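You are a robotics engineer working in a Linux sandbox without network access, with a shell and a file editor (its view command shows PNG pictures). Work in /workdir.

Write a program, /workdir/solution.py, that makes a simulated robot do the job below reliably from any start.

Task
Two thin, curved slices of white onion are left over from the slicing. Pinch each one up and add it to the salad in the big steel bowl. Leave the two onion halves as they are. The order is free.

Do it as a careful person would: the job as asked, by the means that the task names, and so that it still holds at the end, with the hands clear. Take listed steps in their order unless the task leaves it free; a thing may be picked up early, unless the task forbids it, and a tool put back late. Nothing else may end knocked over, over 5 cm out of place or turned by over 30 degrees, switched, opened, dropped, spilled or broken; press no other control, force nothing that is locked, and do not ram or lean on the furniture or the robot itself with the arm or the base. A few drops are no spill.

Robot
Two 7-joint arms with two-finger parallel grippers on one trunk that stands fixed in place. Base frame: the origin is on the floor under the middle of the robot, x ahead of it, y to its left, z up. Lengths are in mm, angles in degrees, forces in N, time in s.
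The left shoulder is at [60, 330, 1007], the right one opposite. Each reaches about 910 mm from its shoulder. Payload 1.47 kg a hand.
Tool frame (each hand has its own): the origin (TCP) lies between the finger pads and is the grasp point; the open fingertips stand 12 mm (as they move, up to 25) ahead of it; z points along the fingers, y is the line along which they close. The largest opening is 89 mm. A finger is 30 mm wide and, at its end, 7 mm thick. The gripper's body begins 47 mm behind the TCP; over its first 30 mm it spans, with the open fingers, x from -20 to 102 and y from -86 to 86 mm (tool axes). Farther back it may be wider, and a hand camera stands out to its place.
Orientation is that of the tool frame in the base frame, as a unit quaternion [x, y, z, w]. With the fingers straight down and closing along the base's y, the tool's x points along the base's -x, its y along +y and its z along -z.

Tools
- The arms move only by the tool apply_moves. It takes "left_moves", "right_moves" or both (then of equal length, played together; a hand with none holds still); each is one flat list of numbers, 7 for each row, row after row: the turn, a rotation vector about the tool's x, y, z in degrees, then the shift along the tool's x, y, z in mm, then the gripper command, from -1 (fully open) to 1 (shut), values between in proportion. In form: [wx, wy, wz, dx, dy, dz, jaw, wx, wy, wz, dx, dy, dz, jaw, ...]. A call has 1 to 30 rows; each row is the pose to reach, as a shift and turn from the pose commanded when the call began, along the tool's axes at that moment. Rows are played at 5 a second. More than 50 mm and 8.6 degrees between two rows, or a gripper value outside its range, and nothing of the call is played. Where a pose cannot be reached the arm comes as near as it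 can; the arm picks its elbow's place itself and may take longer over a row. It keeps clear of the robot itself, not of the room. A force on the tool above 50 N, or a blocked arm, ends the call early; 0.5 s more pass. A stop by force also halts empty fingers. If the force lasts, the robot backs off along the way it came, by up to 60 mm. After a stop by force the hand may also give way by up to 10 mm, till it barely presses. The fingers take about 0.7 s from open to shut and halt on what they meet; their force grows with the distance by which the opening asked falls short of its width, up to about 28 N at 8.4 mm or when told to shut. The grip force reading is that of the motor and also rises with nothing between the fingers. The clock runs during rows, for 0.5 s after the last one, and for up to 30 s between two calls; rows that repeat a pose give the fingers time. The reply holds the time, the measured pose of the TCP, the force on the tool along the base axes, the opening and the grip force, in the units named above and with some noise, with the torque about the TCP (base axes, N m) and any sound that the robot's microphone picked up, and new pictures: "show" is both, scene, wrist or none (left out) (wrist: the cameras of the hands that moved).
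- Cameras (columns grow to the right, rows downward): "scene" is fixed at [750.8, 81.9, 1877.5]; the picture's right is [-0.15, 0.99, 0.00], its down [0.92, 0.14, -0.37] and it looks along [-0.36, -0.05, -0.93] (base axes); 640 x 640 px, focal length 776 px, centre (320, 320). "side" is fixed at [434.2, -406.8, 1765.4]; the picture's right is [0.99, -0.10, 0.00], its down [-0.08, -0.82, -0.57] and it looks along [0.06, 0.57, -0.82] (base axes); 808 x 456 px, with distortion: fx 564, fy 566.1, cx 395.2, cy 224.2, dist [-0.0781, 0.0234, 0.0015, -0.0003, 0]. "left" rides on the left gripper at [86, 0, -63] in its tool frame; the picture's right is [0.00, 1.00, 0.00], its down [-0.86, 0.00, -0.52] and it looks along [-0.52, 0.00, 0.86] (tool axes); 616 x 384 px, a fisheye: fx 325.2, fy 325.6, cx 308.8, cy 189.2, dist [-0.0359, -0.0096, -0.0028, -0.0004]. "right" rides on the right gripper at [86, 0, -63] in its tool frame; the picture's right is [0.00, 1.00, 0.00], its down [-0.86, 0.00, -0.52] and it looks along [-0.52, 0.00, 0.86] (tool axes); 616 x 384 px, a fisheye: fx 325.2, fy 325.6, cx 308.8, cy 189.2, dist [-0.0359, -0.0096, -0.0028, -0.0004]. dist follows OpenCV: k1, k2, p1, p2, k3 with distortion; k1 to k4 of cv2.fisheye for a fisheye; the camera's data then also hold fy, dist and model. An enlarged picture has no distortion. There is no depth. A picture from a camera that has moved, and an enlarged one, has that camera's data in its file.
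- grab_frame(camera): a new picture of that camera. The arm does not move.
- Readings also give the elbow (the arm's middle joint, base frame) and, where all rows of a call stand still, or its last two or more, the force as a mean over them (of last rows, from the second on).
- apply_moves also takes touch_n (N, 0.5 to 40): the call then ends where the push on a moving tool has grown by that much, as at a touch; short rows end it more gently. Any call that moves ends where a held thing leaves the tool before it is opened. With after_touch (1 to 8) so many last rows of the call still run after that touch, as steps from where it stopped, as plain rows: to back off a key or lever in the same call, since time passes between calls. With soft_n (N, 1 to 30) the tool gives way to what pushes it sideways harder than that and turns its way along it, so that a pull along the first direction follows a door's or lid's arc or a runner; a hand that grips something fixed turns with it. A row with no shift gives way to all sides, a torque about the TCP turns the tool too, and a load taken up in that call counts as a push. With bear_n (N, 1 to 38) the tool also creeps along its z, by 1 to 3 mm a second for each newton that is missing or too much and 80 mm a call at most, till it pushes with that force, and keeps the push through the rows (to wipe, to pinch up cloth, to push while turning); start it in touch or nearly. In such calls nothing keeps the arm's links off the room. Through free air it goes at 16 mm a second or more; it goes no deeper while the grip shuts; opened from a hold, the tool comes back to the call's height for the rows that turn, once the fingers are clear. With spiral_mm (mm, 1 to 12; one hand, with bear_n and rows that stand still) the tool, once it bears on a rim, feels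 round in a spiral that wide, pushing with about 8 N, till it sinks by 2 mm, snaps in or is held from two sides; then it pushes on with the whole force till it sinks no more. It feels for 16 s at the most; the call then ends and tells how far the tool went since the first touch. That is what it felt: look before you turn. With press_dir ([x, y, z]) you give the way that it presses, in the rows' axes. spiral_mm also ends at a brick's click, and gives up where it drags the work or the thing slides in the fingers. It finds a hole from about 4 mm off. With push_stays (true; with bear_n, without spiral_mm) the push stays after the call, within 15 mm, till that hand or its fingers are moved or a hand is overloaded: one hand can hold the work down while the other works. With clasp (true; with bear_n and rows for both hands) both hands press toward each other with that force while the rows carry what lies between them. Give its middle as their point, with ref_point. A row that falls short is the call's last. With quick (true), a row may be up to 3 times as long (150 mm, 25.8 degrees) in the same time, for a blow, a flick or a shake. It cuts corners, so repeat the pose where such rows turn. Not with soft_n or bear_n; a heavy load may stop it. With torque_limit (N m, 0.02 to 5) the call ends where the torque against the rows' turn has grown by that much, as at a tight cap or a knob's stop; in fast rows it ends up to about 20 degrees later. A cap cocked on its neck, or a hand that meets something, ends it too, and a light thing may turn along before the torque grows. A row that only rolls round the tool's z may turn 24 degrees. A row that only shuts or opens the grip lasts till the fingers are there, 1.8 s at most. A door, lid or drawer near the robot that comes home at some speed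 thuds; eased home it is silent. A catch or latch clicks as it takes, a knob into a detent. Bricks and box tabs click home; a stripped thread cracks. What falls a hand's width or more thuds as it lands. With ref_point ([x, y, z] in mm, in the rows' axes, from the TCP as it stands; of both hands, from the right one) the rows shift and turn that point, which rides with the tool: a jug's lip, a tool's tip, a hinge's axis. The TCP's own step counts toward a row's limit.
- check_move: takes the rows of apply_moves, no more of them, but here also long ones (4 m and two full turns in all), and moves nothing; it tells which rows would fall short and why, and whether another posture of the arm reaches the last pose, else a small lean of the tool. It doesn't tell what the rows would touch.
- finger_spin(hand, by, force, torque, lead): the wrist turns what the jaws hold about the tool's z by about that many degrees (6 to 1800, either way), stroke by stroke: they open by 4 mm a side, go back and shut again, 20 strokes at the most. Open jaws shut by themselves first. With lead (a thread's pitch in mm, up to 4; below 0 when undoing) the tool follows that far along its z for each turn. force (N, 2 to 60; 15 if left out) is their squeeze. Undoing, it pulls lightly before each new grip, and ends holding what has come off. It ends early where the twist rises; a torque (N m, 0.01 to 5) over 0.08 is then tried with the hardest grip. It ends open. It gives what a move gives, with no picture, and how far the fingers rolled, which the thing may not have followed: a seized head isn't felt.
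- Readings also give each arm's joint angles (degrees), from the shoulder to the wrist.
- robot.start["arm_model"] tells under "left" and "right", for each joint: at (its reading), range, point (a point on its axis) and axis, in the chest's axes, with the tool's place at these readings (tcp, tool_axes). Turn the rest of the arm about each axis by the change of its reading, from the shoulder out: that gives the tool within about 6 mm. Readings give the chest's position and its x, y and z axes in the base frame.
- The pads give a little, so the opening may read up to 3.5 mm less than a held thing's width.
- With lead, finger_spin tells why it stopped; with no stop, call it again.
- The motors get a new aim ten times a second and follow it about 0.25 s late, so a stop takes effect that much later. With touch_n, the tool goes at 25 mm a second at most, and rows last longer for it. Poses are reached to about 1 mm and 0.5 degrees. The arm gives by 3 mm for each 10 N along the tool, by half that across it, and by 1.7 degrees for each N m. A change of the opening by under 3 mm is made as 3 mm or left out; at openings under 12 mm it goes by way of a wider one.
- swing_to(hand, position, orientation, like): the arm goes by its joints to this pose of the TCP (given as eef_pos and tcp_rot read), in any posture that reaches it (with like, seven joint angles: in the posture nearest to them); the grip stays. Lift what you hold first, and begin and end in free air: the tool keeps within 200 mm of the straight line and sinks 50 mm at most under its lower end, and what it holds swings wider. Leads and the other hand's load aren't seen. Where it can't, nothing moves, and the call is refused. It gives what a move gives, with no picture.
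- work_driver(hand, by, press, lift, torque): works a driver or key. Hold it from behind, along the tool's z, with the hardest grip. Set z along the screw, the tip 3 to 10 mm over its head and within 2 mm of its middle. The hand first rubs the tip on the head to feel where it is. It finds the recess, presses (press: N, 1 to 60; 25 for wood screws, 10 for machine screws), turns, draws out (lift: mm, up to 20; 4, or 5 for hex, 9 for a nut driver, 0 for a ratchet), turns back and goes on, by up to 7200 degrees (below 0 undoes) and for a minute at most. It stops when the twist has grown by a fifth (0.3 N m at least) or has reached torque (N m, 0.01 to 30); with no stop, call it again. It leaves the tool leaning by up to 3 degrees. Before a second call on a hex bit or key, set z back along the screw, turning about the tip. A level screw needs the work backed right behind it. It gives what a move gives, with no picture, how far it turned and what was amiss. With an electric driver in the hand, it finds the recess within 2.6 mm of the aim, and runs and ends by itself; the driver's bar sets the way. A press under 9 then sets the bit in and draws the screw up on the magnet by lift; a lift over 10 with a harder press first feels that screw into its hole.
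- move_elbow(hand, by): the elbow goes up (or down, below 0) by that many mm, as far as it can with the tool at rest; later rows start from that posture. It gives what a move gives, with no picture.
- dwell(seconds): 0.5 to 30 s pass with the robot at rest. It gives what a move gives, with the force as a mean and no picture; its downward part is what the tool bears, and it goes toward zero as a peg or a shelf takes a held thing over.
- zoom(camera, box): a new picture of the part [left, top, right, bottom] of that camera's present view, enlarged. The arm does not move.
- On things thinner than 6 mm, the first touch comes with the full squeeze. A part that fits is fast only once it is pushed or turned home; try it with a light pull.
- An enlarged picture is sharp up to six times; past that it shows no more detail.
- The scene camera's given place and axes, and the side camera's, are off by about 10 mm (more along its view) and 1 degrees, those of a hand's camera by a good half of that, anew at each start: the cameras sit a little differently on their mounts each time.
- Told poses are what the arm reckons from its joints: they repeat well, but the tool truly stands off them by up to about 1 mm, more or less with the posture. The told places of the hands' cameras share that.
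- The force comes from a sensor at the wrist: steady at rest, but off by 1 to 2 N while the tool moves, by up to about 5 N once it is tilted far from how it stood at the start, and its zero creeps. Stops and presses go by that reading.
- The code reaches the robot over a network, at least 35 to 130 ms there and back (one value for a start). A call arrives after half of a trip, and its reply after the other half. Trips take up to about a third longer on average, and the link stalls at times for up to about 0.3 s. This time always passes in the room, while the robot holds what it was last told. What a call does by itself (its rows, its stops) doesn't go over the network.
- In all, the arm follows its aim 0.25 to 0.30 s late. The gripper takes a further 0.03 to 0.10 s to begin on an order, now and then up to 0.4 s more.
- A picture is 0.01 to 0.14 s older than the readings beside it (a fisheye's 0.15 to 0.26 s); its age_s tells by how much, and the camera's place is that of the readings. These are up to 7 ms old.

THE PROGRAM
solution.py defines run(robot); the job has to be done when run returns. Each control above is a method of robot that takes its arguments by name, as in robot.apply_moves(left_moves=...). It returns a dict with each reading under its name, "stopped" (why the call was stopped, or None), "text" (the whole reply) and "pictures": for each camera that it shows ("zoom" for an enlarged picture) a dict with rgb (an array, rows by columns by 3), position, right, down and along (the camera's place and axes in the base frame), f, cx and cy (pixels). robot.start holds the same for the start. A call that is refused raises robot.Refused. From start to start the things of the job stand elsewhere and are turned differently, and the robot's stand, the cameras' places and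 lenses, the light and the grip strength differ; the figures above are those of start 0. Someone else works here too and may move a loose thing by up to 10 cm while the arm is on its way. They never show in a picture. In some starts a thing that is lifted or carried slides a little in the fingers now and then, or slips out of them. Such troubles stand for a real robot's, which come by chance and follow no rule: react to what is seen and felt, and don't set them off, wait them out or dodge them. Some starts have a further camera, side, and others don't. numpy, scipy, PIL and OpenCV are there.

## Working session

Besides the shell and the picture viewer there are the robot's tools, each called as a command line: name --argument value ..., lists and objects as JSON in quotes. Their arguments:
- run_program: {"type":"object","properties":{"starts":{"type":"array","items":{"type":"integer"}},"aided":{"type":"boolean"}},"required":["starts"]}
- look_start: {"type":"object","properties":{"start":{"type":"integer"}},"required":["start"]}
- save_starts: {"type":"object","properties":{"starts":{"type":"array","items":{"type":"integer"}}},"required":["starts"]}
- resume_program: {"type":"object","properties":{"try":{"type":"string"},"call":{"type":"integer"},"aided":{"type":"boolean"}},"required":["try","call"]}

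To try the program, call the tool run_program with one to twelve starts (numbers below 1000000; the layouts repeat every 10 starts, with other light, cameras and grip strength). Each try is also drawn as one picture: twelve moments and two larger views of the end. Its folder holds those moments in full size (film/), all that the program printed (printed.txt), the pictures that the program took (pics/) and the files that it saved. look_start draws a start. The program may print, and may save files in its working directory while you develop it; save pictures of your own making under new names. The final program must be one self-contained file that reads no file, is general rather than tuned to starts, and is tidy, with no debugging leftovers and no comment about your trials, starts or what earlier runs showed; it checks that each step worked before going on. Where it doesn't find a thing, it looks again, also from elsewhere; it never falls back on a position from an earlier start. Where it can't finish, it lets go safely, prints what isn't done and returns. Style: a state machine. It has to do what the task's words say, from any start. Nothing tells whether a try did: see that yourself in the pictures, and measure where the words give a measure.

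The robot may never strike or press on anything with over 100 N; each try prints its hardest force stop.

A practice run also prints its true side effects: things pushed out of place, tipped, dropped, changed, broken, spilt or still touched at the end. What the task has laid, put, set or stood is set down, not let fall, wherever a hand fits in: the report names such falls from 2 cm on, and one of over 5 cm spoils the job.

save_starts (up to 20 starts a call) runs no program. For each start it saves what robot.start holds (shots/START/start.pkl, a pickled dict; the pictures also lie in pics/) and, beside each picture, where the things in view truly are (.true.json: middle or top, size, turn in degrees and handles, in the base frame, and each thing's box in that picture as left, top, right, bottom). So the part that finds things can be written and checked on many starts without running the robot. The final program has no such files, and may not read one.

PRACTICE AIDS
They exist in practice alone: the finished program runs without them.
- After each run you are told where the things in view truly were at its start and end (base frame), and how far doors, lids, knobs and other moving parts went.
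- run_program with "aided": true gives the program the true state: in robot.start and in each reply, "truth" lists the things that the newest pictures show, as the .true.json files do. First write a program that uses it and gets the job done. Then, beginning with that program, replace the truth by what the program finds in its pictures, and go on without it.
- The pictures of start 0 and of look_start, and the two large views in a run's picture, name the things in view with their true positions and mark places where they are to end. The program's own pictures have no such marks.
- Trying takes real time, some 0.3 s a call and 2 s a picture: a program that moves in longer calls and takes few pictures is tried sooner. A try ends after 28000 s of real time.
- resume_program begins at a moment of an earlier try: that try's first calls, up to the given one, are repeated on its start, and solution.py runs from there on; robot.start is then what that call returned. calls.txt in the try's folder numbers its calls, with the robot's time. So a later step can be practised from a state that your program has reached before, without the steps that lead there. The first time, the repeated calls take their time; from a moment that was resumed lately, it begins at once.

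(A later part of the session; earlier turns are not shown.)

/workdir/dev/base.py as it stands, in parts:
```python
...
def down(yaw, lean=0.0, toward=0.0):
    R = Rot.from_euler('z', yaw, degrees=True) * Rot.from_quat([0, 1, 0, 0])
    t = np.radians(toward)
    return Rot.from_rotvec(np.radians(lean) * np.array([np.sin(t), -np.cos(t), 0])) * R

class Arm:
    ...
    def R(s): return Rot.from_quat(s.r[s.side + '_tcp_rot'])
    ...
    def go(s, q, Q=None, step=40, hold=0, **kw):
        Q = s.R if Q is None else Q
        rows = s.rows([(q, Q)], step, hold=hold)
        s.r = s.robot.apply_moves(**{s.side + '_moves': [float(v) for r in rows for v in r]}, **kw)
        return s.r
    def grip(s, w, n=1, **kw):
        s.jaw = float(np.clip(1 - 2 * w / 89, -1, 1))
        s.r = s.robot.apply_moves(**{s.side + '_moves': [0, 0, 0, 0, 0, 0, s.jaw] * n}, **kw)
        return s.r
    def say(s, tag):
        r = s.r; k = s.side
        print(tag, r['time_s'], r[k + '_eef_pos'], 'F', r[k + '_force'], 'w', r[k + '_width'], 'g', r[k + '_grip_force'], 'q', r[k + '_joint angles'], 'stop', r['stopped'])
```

View /workdir/v/a.png

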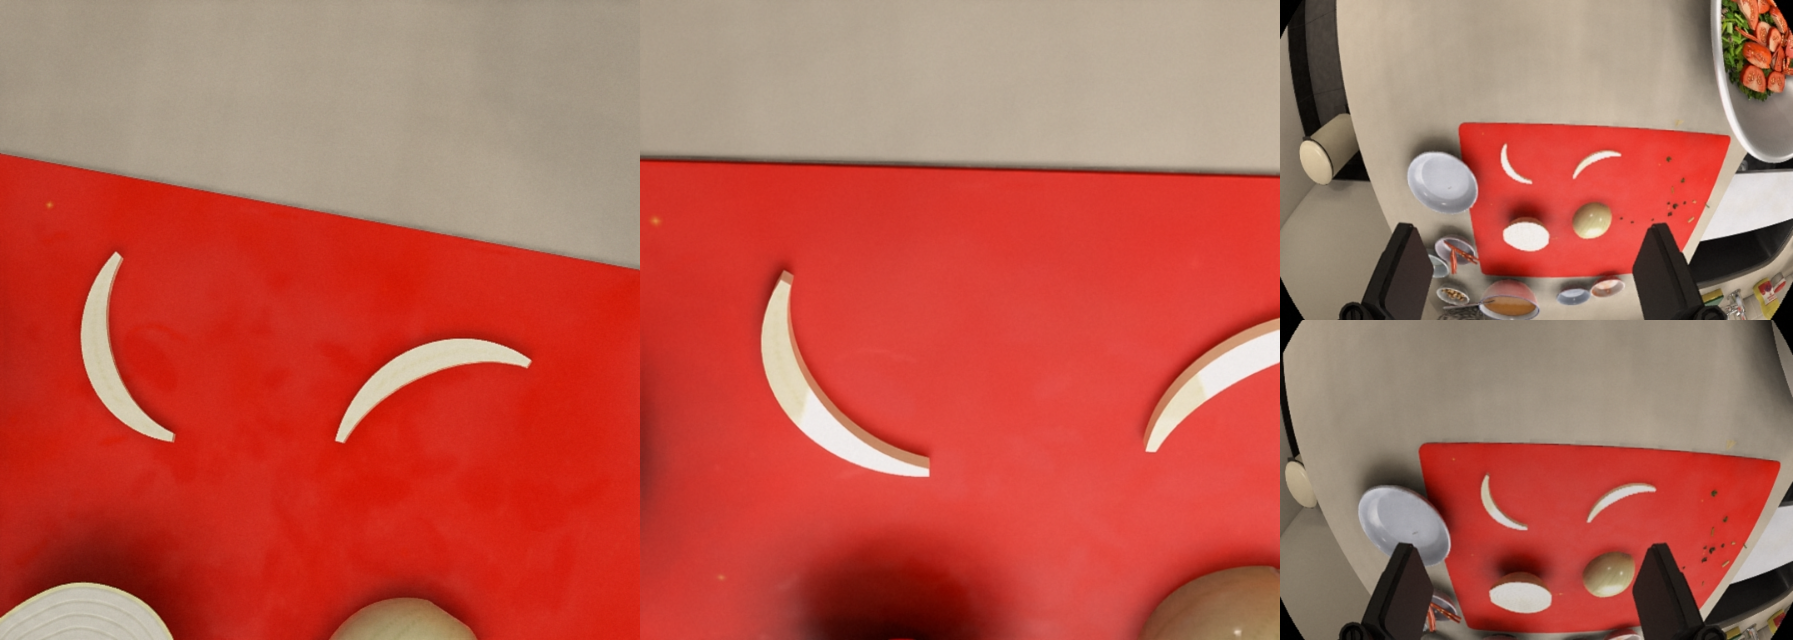

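View /workdir/v/b.png

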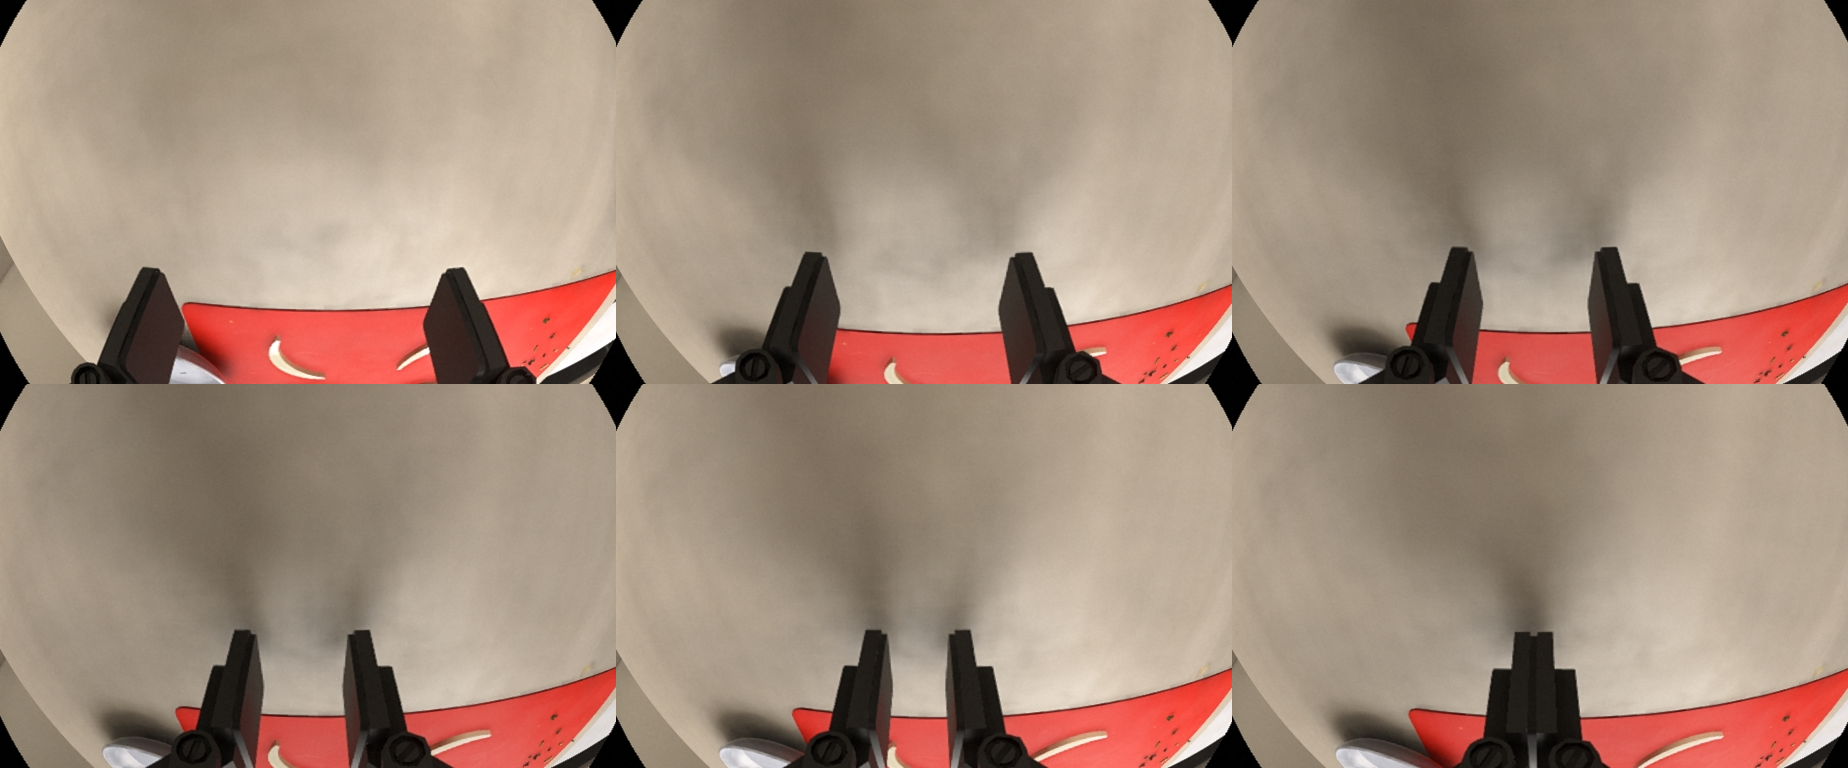

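```bash
cd /workdir; cat > dev/cam.py <<'E'
def project(pic, pts):
    d = np.asarray(pts, float) - pic['position']
    x, y, z = d @ pic['right'], d @ pic['down'], d @ pic['along']
    if pic.get('model') == 'fisheye':
        r = np.maximum(np.hypot(x, y), 1e-9); t = np.arctan2(r, z); k = pic['dist']; t2 = t * t
        s = t * (1 + t2 * (k[0] + t2 * (k[1] + t2 * (k[2] + t2 * k[3])))) / r
        x, y = x * s, y * s
    else:
        x, y = x / z, y / z
        if pic.get('model') == 'radial':
            k1, k2, p1, p2, k3 = pic['dist']; r2 = x * x + y * y; s = 1 + r2 * (k1 + r2 * (k2 + r2 * k3))
            x, y = x * s + 2 * p1 * x * y + p2 * (r2 + 2 * x * x), y * s + p1 * (r2 + 2 * y * y) + 2 * p2 * x * y
    return np.stack([pic['cx'] + pic['f'] * x, pic['cy'] + pic.get('fy', pic['f']) * y], -1)

def topview(pic, c, half, z, res):
    g = np.arange(-half, half, res)
    X, Y = np.meshgrid(c[0] + g, c[1] + g, indexing='ij')
    uv = project(pic, np.stack([X, Y, np.full_like(X, z)], -1)).astype(np.float32)
    return cv2.remap(pic['rgb'], uv[..., 0], uv[..., 1], cv2.INTER_LINEAR), X, Y

def crescent(pic, c, z=885):
    im, X, Y = topview(pic, c, 50, z, 0.25)
    f = im.astype(float)
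    m = (f[..., 1] > 0.8 * f[..., 0]) & (f[..., 1] > 100)
    n, lab, st, cen = cv2.connectedComponentsWithStats(m.astype(np.uint8))
    k = min((i for i in range(1, n) if st[i, 4] > 1500), key=lambda i: np.hypot(*(cen[i] - 200)))
    P = np.stack([X[lab == k], Y[lab == k]], 1); mu = P.mean(0)
    w, V = np.linalg.eigh(np.cov((P - mu).T)); u, v = V[:, 1], V[:, 0]
    s, t = (P - mu) @ u, (P - mu) @ v
    if np.polyfit(s, t, 2)[0] > 0: v, t = -v, -t
    return mu, u, v, s, t
E
cat > dev/ld.py <<'E'
import json, numpy as np, cv2
def load(p):
    d = json.load(open(p + '.json'))
    for k in ('position', 'right', 'down', 'along', 'dist'):
        if k in d: d[k] = np.array(d[k])
    d['rgb'] = cv2.imread(p + '.png')[..., ::-1].copy()
    return d
E
cat dev/base.py dev/cam.py dev/ld.py > /tmp/t.py; cat >> /tmp/t.py <<'E'
for f in ('002_zoom','008_right','010_right'):
  p=load('runs/002_start0/pics/'+f)
  for c in ([686,-123],[686,-30]):
    mu,u,v,s,t=crescent(p,c)
    print(f,mu.round(1),np.degrees(np.arctan2(v[1],v[0])).round(1),'area',len(s)/16,'len',s.min().round(1),s.max().round(1))
    print('   ',[(k,float(t[abs(s-k)<.3].min().round(1)),float(t[abs(s-k)<.3].max().round(1))) for k in range(-30,31,5) if (abs(s-k)<.3).any()])
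E
python3 /tmp/t.py
cat > dev/e2.py <<'E'
def run(robot):
    L, A = Arm(robot, 'left'), Arm(robot, 'right')
    T = robot.start['truth']
    sl = [t['centre'] for t in T if t['name'] == 'slice of onion']
    bowl = [t['centre'] for t in T if 'steel' in t['name']][0]
    L.go([280, 420, 1250])
    for n, c in enumerate(sl):
        A.jaw = -1
        A.go([c[0] - 50, c[1], 1050], down(0)); A.go([c[0] - 50, c[1], 1000], down(0), hold=1, show='wrist')
        mu, u, v, s, t = crescent(A.r['pictures']['right'], c)
        g = mu + 2 * v
        yaw = (np.degrees(np.arctan2(u[1], u[0])) - 10) % 180 + 10 - 180
        print('slice', c, mu, yaw)
        A.go([g[0] - 20, g[1], 1000], down(yaw)); A.grip(32)
        A.go([g[0], g[1], 925], down(yaw), hold=1, show='wrist'); A.say('hover')
        A.go([g[0], g[1], 898], down(yaw), step=3, touch_n=2.5, show='wrist'); A.say('touch')
        if n == 0:
            for w in (18, 15, 12, 9):
                A.grip(w); A.say(f'grip {w}')
        else:
            A.grip(0); A.say('shut')
        A.go(A.p + [0, 0, 20], step=10, hold=1, show='wrist'); A.say('lift')
        A.go([g[0] - 20, g[1], 1030], show='wrist'); A.say('lift')
        b = np.array(bowl[:2]) + [0, 30 * (2 * n - 1)]
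        A.go([b[0], b[1], 1030], down(-30), show='both'); A.say('over')
        A.go([b[0], b[1], 975], hold=1, show='wrist'); A.say('over')
        A.go([b[0], b[1], 925], step=2, touch_n=1.5, show='wrist'); A.say('touch')
        print([t for t in A.r['truth'] if 'slice of onion' in t['name']])
        A.grip(24, show='wrist'); A.say('open')
        print([t for t in A.r['truth'] if 'slice of onion' in t['name']])
        A.go([b[0], b[1], 1050], show='both'); A.say('up')
        print([t for t in A.r['truth'] if 'slice of onion' in t['name']])
E
cat dev/base.py dev/cam.py dev/e2.py > solution.py
```

```text
002_zoom [ 671.3 -134.1] -61.1 area 419.0625 len -30.3 30.1
    [(-30, -11.1, -9.4), (-25, -8.6, -3.0), (-20, -5.3, 1.4), (-15, -3.0, 4.3), (-10, -1.6, 6.2), (-5, -0.7, 7.3), (0, -0.6, 7.7), (5, -0.8, 7.4), (10, -1.5, 6.3), (15, -3.1, 4.3), (20, -5.4, 1.2), (25, -8.9, -2.9), (30, -10.8, -9.7)]
002_zoom [660.9 -37.1] -149.7 area 427.6875 len -31.6 31.5
    [(-30, -10.4, -6.9), (-25, -7.1, -1.9), (-20, -4.7, 1.7), (-15, -3.0, 4.4), (-10, -1.9, 6.0), (-5, -1.3, 7.0), (0, -1.1, 7.3), (5, -1.3, 6.9), (10, -1.8, 6.0), (15, -3.0, 4.3), (20, -4.7, 1.9), (25, -7.3, -1.9), (30, -10.4, -6.8)]
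008_right [ 699.4 -132.2] -59.7 area 424.625 len -30.2 31.6
    [(-30, -9.9, -8.6), (-25, -8.9, -2.5), (-20, -5.5, 1.3), (-15, -3.3, 4.2), (-10, -1.5, 5.9), (-5, -0.7, 7.6), (0, -0.7, 7.6), (5, -0.8, 7.4), (10, -1.5, 6.5), (15, -2.7, 4.5), (20, -4.9, 1.3), (25, -7.7, -2.2), (30, -11.7, -8.0)]
008_right [686.1 -30.3] -149.5 area 469.125 len -33.0 31.7
    [(-30, -9.6, -5.7), (-25, -7.0, -0.9), (-20, -4.6, 2.3), (-15, -2.9, 4.8), (-10, -1.9, 6.2), (-5, -1.5, 7.1), (0, -1.6, 7.5), (5, -1.7, 7.1), (10, -2.6, 6.2), (15, -3.5, 4.8), (20, -4.9, 2.4), (25, -7.5, -1.4), (30, -10.4, -6.7)]
010_right [ 693.  -134.2] -59.5 area 454.625 len -29.6 31.8
    [(-25, -9.4, -2.9), (-20, -6.1, 1.7), (-15, -3.7, 4.4), (-10, -1.8, 6.7), (-5, -1.3, 7.7), (0, -0.7, 7.9), (5, -0.9, 7.5), (10, -1.5, 6.6), (15, -2.8, 4.7), (20, -5.0, 2.0), (25, -7.9, -1.8), (30, -11.9, -8.0)]
010_right [679.9 -33.7] -149.5 area 500.1875 len -32.7 31.7
    [(-30, -10.2, -5.7), (-25, -7.1, -1.1), (-20, -4.8, 2.6), (-15, -3.4, 4.9), (-10, -2.3, 6.6), (-5, -1.9, 7.6), (0, -1.7, 8.0), (5, -1.8, 7.7), (10, -2.5, 6.7), (15, -4.0, 4.9), (20, -5.6, 2.5), (25, -7.6, -1.3), (30, -10.6, -6.3)]
```

run_program --starts '[0]' --aided true

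```text
start 0: the program ran to its end; ended at 65 s after 32 calls; force stops 0; side effects: onion slice broken; salad bowl was pushed out of place; picture: runs/003_start0/film.png
truly, at the start (base frame, mm): slice of onion middle [686.0, -123.0, 883.0], turned 59.0 degrees; big steel salad bowl middle [490.0, 170.0, 929.0], turned -90.0 degrees; slice of onion middle [686.0, -30.0, 883.0], turned -32.0 degrees; slice of tomato middle [415.0, 174.0, 921.0], turned -80.0 degrees; slice of tomato middle [424.0, 175.0, 916.0], turned -90.0 degrees; strip of chilli middle [415.0, 124.0, 918.0], turned -78.0 degrees; slice of tomato middle [437.0, 92.0, 926.0], turned -90.0 degrees; pinch of chopped herbs middle [413.0, 160.0, 917.0], turned -88.0 degrees; slice of tomato middle [459.0, 197.0, 919.0], turned -89.0 degrees; slice of tomato middle [445.0, 169.0, 910.0], turned -90.0 degrees; slice of tomato middle [443.0, 118.0, 914.0], turned -92.0 degrees; pinch of chopped herbs middle [423.0, 206.0, 915.0], turned -91.0 degrees; slice of tomato middle [465.0, 129.0, 917.0], turned -91.0 degrees; slice of tomato middle [456.0, 207.0, 911.0], turned -89.0 degrees; pinch of chopped herbs middle [434.0, 126.0, 903.0], turned -90.0 degrees; strip of chilli middle [477.0, 219.0, 916.0], turned -74.0 degrees
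truly, at the end (base frame, mm): slice of onion middle [635.0, -85.0, 883.0], turned 75.0 degrees; big steel salad bowl middle [450.0, 223.0, 929.0], turned -84.0 degrees; slice of onion middle [493.0, 213.0, 923.0], turned -27.0 degrees; strip of chilli middle [503.0, 203.0, 917.0], turned -91.0 degrees; strip of chilli middle [514.0, 197.0, 918.0], turned -102.0 degrees; slice of tomato middle [528.0, 177.0, 925.0], turned -107.0 degrees; strip of chilli middle [501.0, 226.0, 917.0], turned -64.0 degrees; slice of tomato middle [464.0, 165.0, 923.0], turned 1.0 degrees; strip of chilli middle [508.0, 225.0, 917.0], turned -27.0 degrees; strip of chilli middle [489.0, 159.0, 919.0], turned -9.0 degrees; slice of tomato middle [491.0, 215.0, 912.0], turned -76.0 degrees; slice of tomato middle [501.0, 177.0, 914.0], turned -113.0 degrees; slice of tomato middle [472.0, 186.0, 912.0], turned -107.0 degrees; strip of chilli middle [462.0, 212.0, 914.0], turned -91.0 degrees; slice of tomato middle [480.0, 241.0, 917.0], turned -66.0 degrees; crumb of minced pork middle [511.0, 159.0, 918.0], turned -96.0 degrees
truly, parts that move: top drawer slides from 0 (shut) to 475 (open) mm: 0 at the start, 0 to 0 on the way, 0 at the end
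'tilt': 0, 'foot_top_z': [881.0, 885.0]}]
slice [686.0, -30.0, 883.0] [681.21903742 -35.13802444] -59.843755381873436
hover 48.9 [679.8, -36.6, 924.1] F [0.1, 0.2, -0.2] w 31.6 g 0.0 q [33.3, 51.7, -17.5, 48.8, 13.7, 81.3, -100.3] stop None
touch 51.2 [680.1, -35.9, 905.6] F [-0.3, 0.2, 0.4] w 31.6 g 0.1 q [33.7, 51.5, -17.3, 52.1, 13.7, 78.1, -100.0] stop stopped in row 8 (right hand): the force on the tool changed by as much as was asked; the commanded pose now lies on the row's line, as far along as the tool got
shut 52.5 [680.1, -35.9, 905.9] F [-0.1, 0.0, 1.0] w 8.0 g 28.1 q [33.7, 51.5, -17.3, 52.1, 13.7, 78.2, -100.0] stop None
lift 53.8 [679.8, -36.0, 925.6] F [0.1, 0.1, -0.1] w 6.4 g 27.6 q [33.2, 51.3, -17.0, 49.1, 13.3, 81.1, -99.6] stop None
lift 55.0 [658.6, -36.8, 1029.9] F [0.1, 0.0, -0.2] w 4.0 g 25.4 q [29.4, 55.3, -14.9, 23.5, 12.4, 101.8, -96.5] stop None
over 57.2 [523.6, 150.4, 1029.5] F [0.1, 0.0, -0.1] w 3.6 g 24.7 q [47.2, 52.8, -4.1, 27.8, 3.2, 99.1, -98.4] stop None
over 58.7 [490.3, 200.0, 974.3] F [0.0, 0.2, -0.1] w 3.6 g 25.7 q [52.4, 51.3, -3.6, 39.8, 2.6, 88.6, -93.5] stop None
touch 62.3 [490.6, 199.3, 950.0] F [0.0, 0.1, 0.1] w 3.2 g 24.7 q [52.5, 49.2, -3.4, 47.5, 2.4, 83.1, -93.6] stop stopped in row 15 (right hand): the force on the tool changed by as much as was asked; the commanded pose now lies on the row's line, as far along as the tool got
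[{'name': 'slice of onion', 'centre': [635.0, -85.0, 883.0], 'size': [53.0, 36.0, 4.0], 'yaw': 75.0, 'tilt': 0, 'foot_top_z': [881.0, 885.0]}, {'name': 'slice of onion', 'centre': [493.0, 213.0, 926.0], 'size': [57.0, 34.0, 4.0], 'yaw': -28.0, 'tilt': 17, 'foot_top_z': [915.0, 937.0]}]
open 63.5 [490.7, 199.3, 950.0] F [0.1, 0.1, -0.1] w 24.0 g 0.0 q [52.5, 49.2, -3.4, 47.5, 2.4, 83.1, -93.6] stop None
[{'name': 'slice of onion', 'centre': [635.0, -85.0, 883.0], 'size': [53.0, 36.0, 4.0], 'yaw': 75.0, 'tilt': 0, 'foot_top_z': [881.0, 885.0]}, {'name': 'slice of onion', 'centre': [493.0, 213.0, 923.0], 'size': [57.0, 34.0, 4.0], 'yaw': -27.0, 'tilt': 12, 'foot_top_z': [916.0, 930.0]}]
up 64.8 [489.5, 199.4, 998.4] F [0.0, 0.1, -0.3] w 24.0 g 0.0 q [51.7, 57.0, -2.8, 25.4, 2.2, 97.2, -93.1] stop None
[{'name': 'slice of onion', 'centre': [635.0, -85.0, 883.0], 'size': [53.0, 36.0, 4.0], 'yaw': 75.0, 'tilt': 0, 'foot_top_z': [881.0, 885.0]}, {'name': 'slice of onion', 'centre': [493.0, 213.0, 923.0], 'size': [57.0, 34.0, 4.0], 'yaw': -27.0, 'tilt': 12, 'foot_top_z': [916.0, 930.0]}]
```

```bash
cd /workdir; cut -c1-260 runs/003_start0/printed.txt; ls runs/003_start0/pics | grep png
```

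```text
slice [686.0, -123.0, 883.0] [ 694.91196858 -133.71649723] -150.26277148740903
hover 14.9 [695.8, -135.6, 924.2] F [0.2, 0.1, -0.1] w 32.0 g 0.0 q [36.6, 47.8, -35.7, 61.0, 26.3, 78.5, -24.5] stop None
touch 17.2 [695.9, -135.0, 905.6] F [-0.2, -0.1, 0.8] w 32.0 g 0.4 q [37.0, 48.3, -35.2, 63.4, 26.4, 75.7, -24.8] stop stopped in row 8 (right hand): the force on the tool changed by as much as was asked; the commanded pose now lies on the row's line, as far a
grip 18 18.3 [696.0, -135.3, 906.0] F [0.0, -0.3, 0.6] w 18.0 g 0.2 q [37.0, 48.2, -35.2, 63.4, 26.3, 75.7, -24.8] stop None
grip 15 19.9 [696.0, -134.9, 906.0] F [0.3, 0.9, 1.9] w 15.2 g 0.1 q [37.0, 48.2, -35.2, 63.4, 26.3, 75.7, -24.8] stop None
grip 12 20.9 [695.9, -135.1, 905.9] F [0.0, 0.0, 0.4] w 10.8 g 4.9 q [37.0, 48.2, -35.2, 63.4, 26.3, 75.7, -24.8] stop None
grip 9 22.5 [696.0, -135.0, 905.9] F [0.0, 0.2, -0.2] w 10.4 g 3.8 q [37.0, 48.2, -35.2, 63.4, 26.3, 75.7, -24.8] stop None
lift 23.8 [695.9, -134.8, 925.3] F [0.0, 0.2, -0.3] w 10.4 g 4.0 q [36.4, 47.7, -35.1, 60.9, 25.7, 78.4, -24.2] stop None
lift 25.8 [675.4, -136.0, 1029.6] F [0.1, 0.1, 0.0] w 10.4 g 3.6 q [34.0, 43.1, -34.6, 49.8, 22.8, 92.4, -21.5] stop None
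over 27.5 [625.0, -62.1, 1029.7] F [0.1, 0.1, 0.0] w 8.4 g 0.0 q [44.3, 35.5, -31.8, 61.8, 17.9, 87.0, -45.7] stop stopped in row 5 (right hand): the held thing left the tool; the commanded pose is now the measured one
over 29.7 [488.2, 142.2, 976.9] F [-0.6, 1.7, 2.8] w 8.4 g 0.1 q [64.9, 37.1, -27.3, 67.0, 16.3, 79.3, -22.8] stop None
touch 35.1 [491.0, 138.5, 932.0] F [0.1, 0.9, 1.8] w 8.4 g 0.0 q [65.1, 37.6, -26.4, 73.5, 16.5, 72.5, -23.6] stop stopped in row 24 (right hand): the force on the tool changed by as much as was asked; the commanded pose now lies on the row's line, as far alon
[{'name': 'slice of onion', 'centre': [635.0, -85.0, 883.0], 'size': [53.0, 36.0, 4.0], 'yaw': 75.0, 'tilt': 0, 'foot_top_z': [881.0, 885.0]}, {'name': 'slice of onion', 'centre': [686.0, -30.0, 883.0], 'size': [57.0, 34.0, 4.0], 'yaw': -32.0, 'tilt': 0, 'foot
open 36.2 [491.0, 139.0, 932.5] F [-1.2, 2.2, 2.0] w 24.4 g 0.0 q [65.0, 37.7, -26.3, 73.3, 16.6, 72.6, -23.6] stop None
[{'name': 'slice of onion', 'centre': [635.0, -85.0, 883.0], 'size': [53.0, 36.0, 4.0], 'yaw': 75.0, 'tilt': 0, 'foot_top_z': [881.0, 885.0]}, {'name': 'slice of onion', 'centre': [686.0, -30.0, 883.0], 'size': [57.0, 34.0, 4.0], 'yaw': -32.0, 'tilt': 0, 'foot
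up 37.5 [490.0, 139.2, 1049.6] F [0.0, 0.2, 0.4] w 24.4 g 0.1 q [59.9, 39.2, -24.7, 50.4, 15.3, 92.7, -21.1] stop None
[{'name': 'slice of onion', 'centre': [635.0, -85.0, 883.0], 'size': [53.0, 36.0, 4.0], 'yaw': 75.0, 'tilt': 0, 'foot_top_z': [881.0, 885.0]}, {'name': 'slice of onion', 'centre': [686.0, -30.0, 883.0], 'size': [57.0, 34.0, 4.0], 'yaw': -32.0, 'tilt': 0, 'foot
slice [686.0, -30.0, 883.0] [681.21903742 -35.13802444] -59.843755381873436
hover 48.9 [679.8, -36.6, 924.1] F [0.1, 0.2, -0.2] w 31.6 g 0.0 q [33.3, 51.7, -17.5, 48.8, 13.7, 81.3, -100.3] stop None
touch 51.2 [680.1, -35.9, 905.6] F [-0.3, 0.2, 0.4] w 31.6 g 0.1 q [33.7, 51.5, -17.3, 52.1, 13.7, 78.1, -100.0] stop stopped in row 8 (right hand): the force on the tool changed by as much as was asked; the commanded pose now lies on the row's line, as far al
shut 52.5 [680.1, -35.9, 905.9] F [-0.1, 0.0, 1.0] w 8.0 g 28.1 q [33.7, 51.5, -17.3, 52.1, 13.7, 78.2, -100.0] stop None
lift 53.8 [679.8, -36.0, 925.6] F [0.1, 0.1, -0.1] w 6.4 g 27.6 q [33.2, 51.3, -17.0, 49.1, 13.3, 81.1, -99.6] stop None
lift 55.0 [658.6, -36.8, 1029.9] F [0.1, 0.0, -0.2] w 4.0 g 25.4 q [29.4, 55.3, -14.9, 23.5, 12.4, 101.8, -96.5] stop None
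over 57.2 [523.6, 150.4, 1029.5] F [0.1, 0.0, -0.1] w 3.6 g 24.7 q [47.2, 52.8, -4.1, 27.8, 3.2, 99.1, -98.4] stop None
over 58.7 [490.3, 200.0, 974.3] F [0.0, 0.2, -0.1] w 3.6 g 25.7 q [52.4, 51.3, -3.6, 39.8, 2.6, 88.6, -93.5] stop None
touch 62.3 [490.6, 199.3, 950.0] F [0.0, 0.1, 0.1] w 3.2 g 24.7 q [52.5, 49.2, -3.4, 47.5, 2.4, 83.1, -93.6] stop stopped in row 15 (right hand): the force on the tool changed by as much as was asked; the commanded pose now lies on the row's line, as far along
[{'name': 'slice of onion', 'centre': [635.0, -85.0, 883.0], 'size': [53.0, 36.0, 4.0], 'yaw': 75.0, 'tilt': 0, 'foot_top_z': [881.0, 885.0]}, {'name': 'slice of onion', 'centre': [493.0, 213.0, 926.0], 'size': [57.0, 34.0, 4.0], 'yaw': -28.0, 'tilt': 17, 'foo
open 63.5 [490.7, 199.3, 950.0] F [0.1, 0.1, -0.1] w 24.0 g 0.0 q [52.5, 49.2, -3.4, 47.5, 2.4, 83.1, -93.6] stop None
[{'name': 'slice of onion', 'centre': [635.0, -85.0, 883.0], 'size': [53.0, 36.0, 4.0], 'yaw': 75.0, 'tilt': 0, 'foot_top_z': [881.0, 885.0]}, {'name': 'slice of onion', 'centre': [493.0, 213.0, 923.0], 'size': [57.0, 34.0, 4.0], 'yaw': -27.0, 'tilt': 12, 'foo
up 64.8 [489.5, 199.4, 998.4] F [0.0, 0.1, -0.3] w 24.0 g 0.0 q [51.7, 57.0, -2.8, 25.4, 2.2, 97.2, -93.1] stop None
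[{'name': 'slice of onion', 'centre': [635.0, -85.0, 883.0], 'size': [53.0, 36.0, 4.0], 'yaw': 75.0, 'tilt': 0, 'foot_top_z': [881.0, 885.0]}, {'name': 'slice of onion', 'centre': [493.0, 213.0, 923.0], 'size': [57.0, 34.0, 4.0], 'yaw': -27.0, 'tilt': 12, 'foo
000_left.png
000_right.png
000_scene.png
000_side.png
004_right.png
008_right.png
009_right.png
016_right.png
017_right.png
018_right.png
018_scene.png
019_right.png
020_right.png
022_right.png
023_right.png
023_scene.png
025_right.png
029_right.png
031_right.png
033_right.png
034_right.png
036_right.png
036_scene.png
037_right.png
038_right.png
040_right.png
041_right.png
041_scene.png
```

View /workdir/runs/003_start0/film.png

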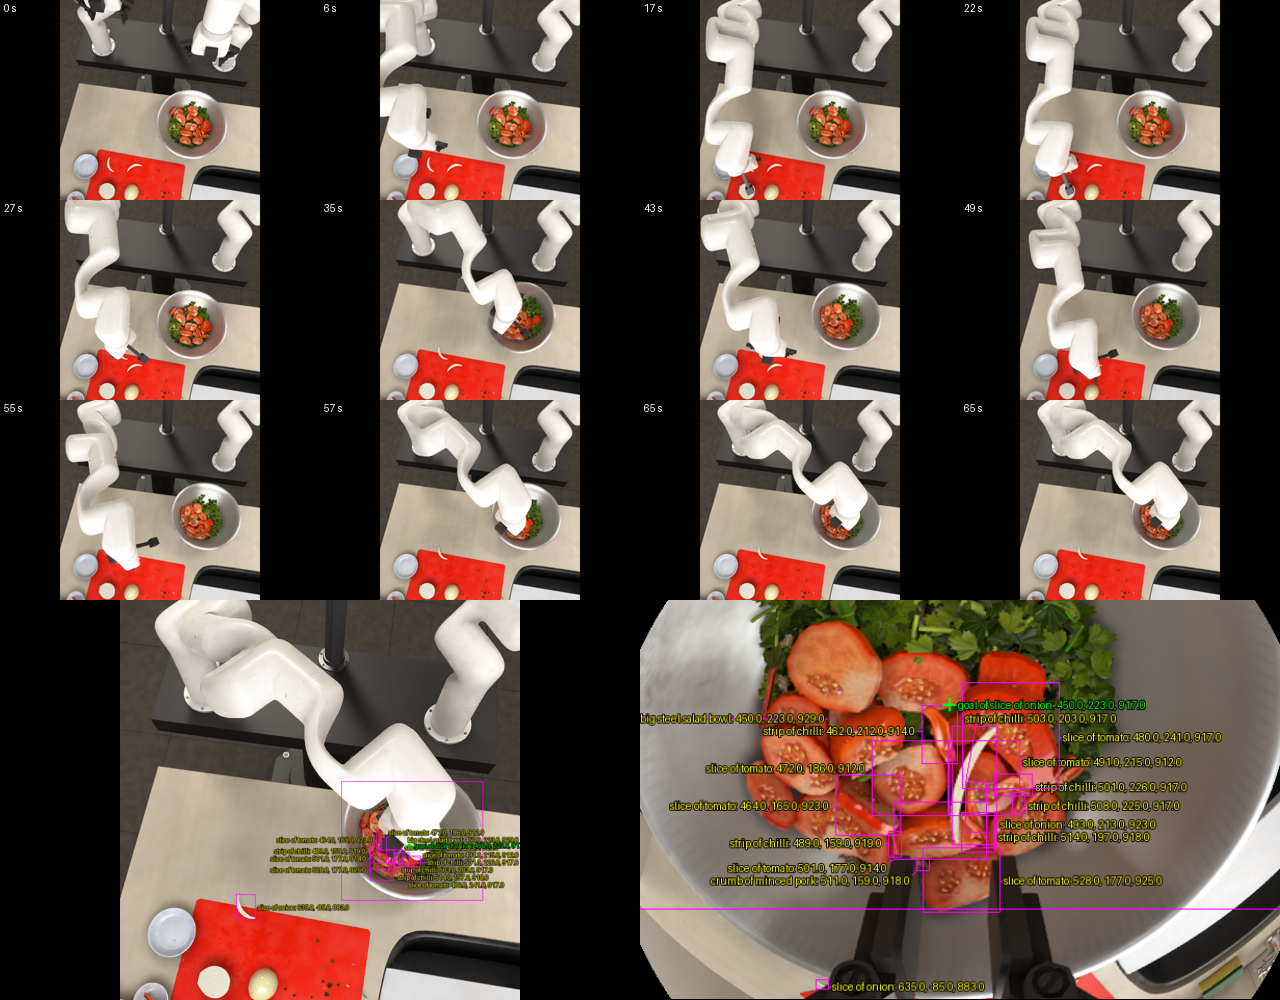

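```bash
cd /workdir; cat > dev/mont.py <<'E'
import sys,cv2,numpy as np,glob
d,out=sys.argv[1],sys.argv[2]; n=int(sys.argv[3])
fs=[glob.glob(f'{d}/pics/{a}*.png')[0] if '_' in a else sorted(glob.glob(f'{d}/pics/{int(a):03d}_*.png'))[0] for a in sys.argv[4:]]
ims=[]
for f in fs:
    im=cv2.imread(f); s=min(616/im.shape[1],384/im.shape[0]); im=cv2.resize(im,None,fx=s,fy=s,interpolation=cv2.INTER_AREA)
    c=np.zeros((384,616,3),np.uint8); c[:im.shape[0],:im.shape[1]]=im[:384,:616]
    cv2.putText(c,f.split('/')[-1],(5,15),0,.5,(0,255,255),1); ims.append(c)
while len(ims)%n: ims.append(ims[0]*0)
cv2.imwrite(out,np.vstack([np.hstack(ims[i:i+n]) for i in range(0,len(ims),n)]))
E
python3 dev/mont.py runs/003_start0 v/a.png 3 8 9 16 17 18 19 29 31 33 34 37 40
```

```text
(no output)
```

View /workdir/v/a.png

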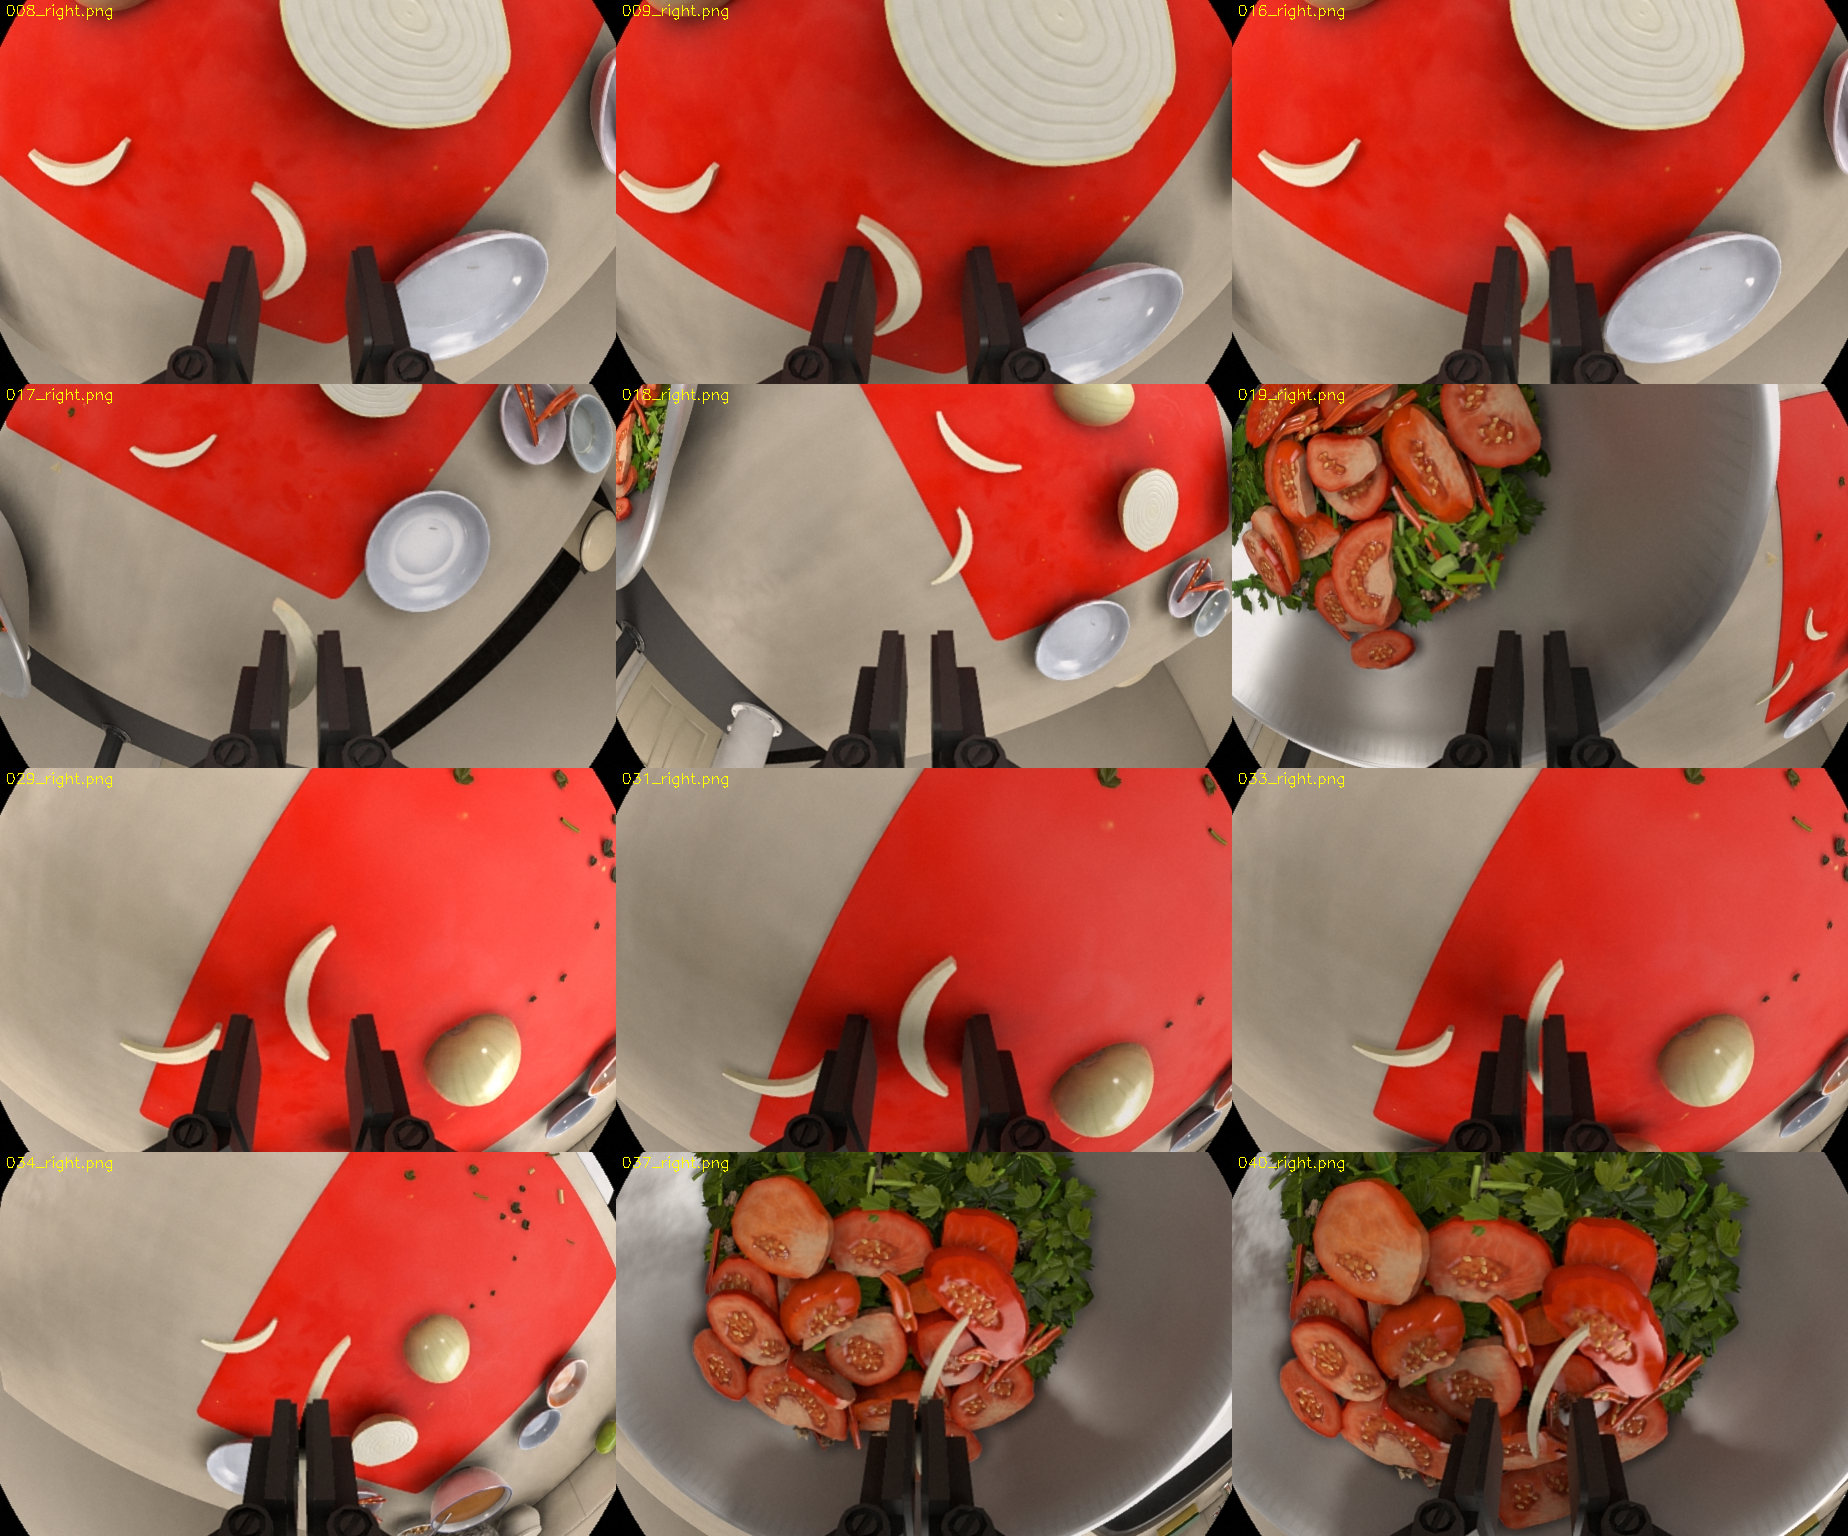

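```bash
cd /workdir; cat > dev/e3.py <<'E'
def run(robot):
    L, A = Arm(robot, 'left'), Arm(robot, 'right')
    T = robot.start['truth']
    sl = sorted([t['centre'] for t in T if t['name'] == 'slice of onion'], key=lambda c: c[1])
    c = sl[0]
    def gs(tag): print(tag, A.r['time_s'], 'w', A.r['right_width'], 'g', A.r['right_grip_force'], 'z', A.p[2], 'F', A.r['right_force'], A.r['stopped'])
    def tr():
        t = min([t for t in A.r['truth'] if t['name'] == 'slice of onion'], key=lambda t: np.linalg.norm(np.array(t['centre']) - A.p))
        print('      truth rel', A.R.inv().apply(np.array(t['centre']) - A.p).round(1), 'tilt', t['tilt'], t['foot_top_z'], t['size'])
    A.go([c[0] - 50, c[1], 1050], down(0)); A.go([c[0] - 50, c[1], 1000], down(0), hold=1, show='wrist')
    mu, u, v, s, t = crescent(A.r['pictures']['right'], c)
    g = mu + 2 * v
    yaw = (np.degrees(np.arctan2(u[1], u[0])) - 10) % 180 + 10 - 180
    A.go([g[0] - 20, g[1], 1000], down(yaw))
    for seq in ((30, 12), (30, 11), (30, 10), (30, 9), (30, 8), (30, 16, 15, 14, 13, 12, 11, 10, 9, 8)):
        for w in seq:
            A.grip(w)
            if w < 30: gs(f'air {w}')
    A.grip(30)
    A.go([g[0], g[1], 925], down(yaw), hold=1, show='wrist')
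    A.go([g[0], g[1], 898], down(yaw), step=3, touch_n=2.5); gs('touch')
    p = A.p
    for w in (12, 11, 10, 9.5, 9, 8.5, 8):
        A.grip(w); gs(f'grip {w}')
        A.r = robot.dwell(seconds=1); gs('   dwell')
        A.go(p + [0, 0, 12], step=10, hold=1, show='wrist'); gs('   lift'); tr()
        A.go(p + [0, 0, -3], down(yaw), step=3, touch_n=2.0); gs('   down')
        A.grip(24)
        A.go(p + [0, 0, -3], down(yaw), step=3, touch_n=2.0); gs('   down')
E
cat dev/base.py dev/cam.py dev/e3.py > solution.py
```

```text
(no output)
```

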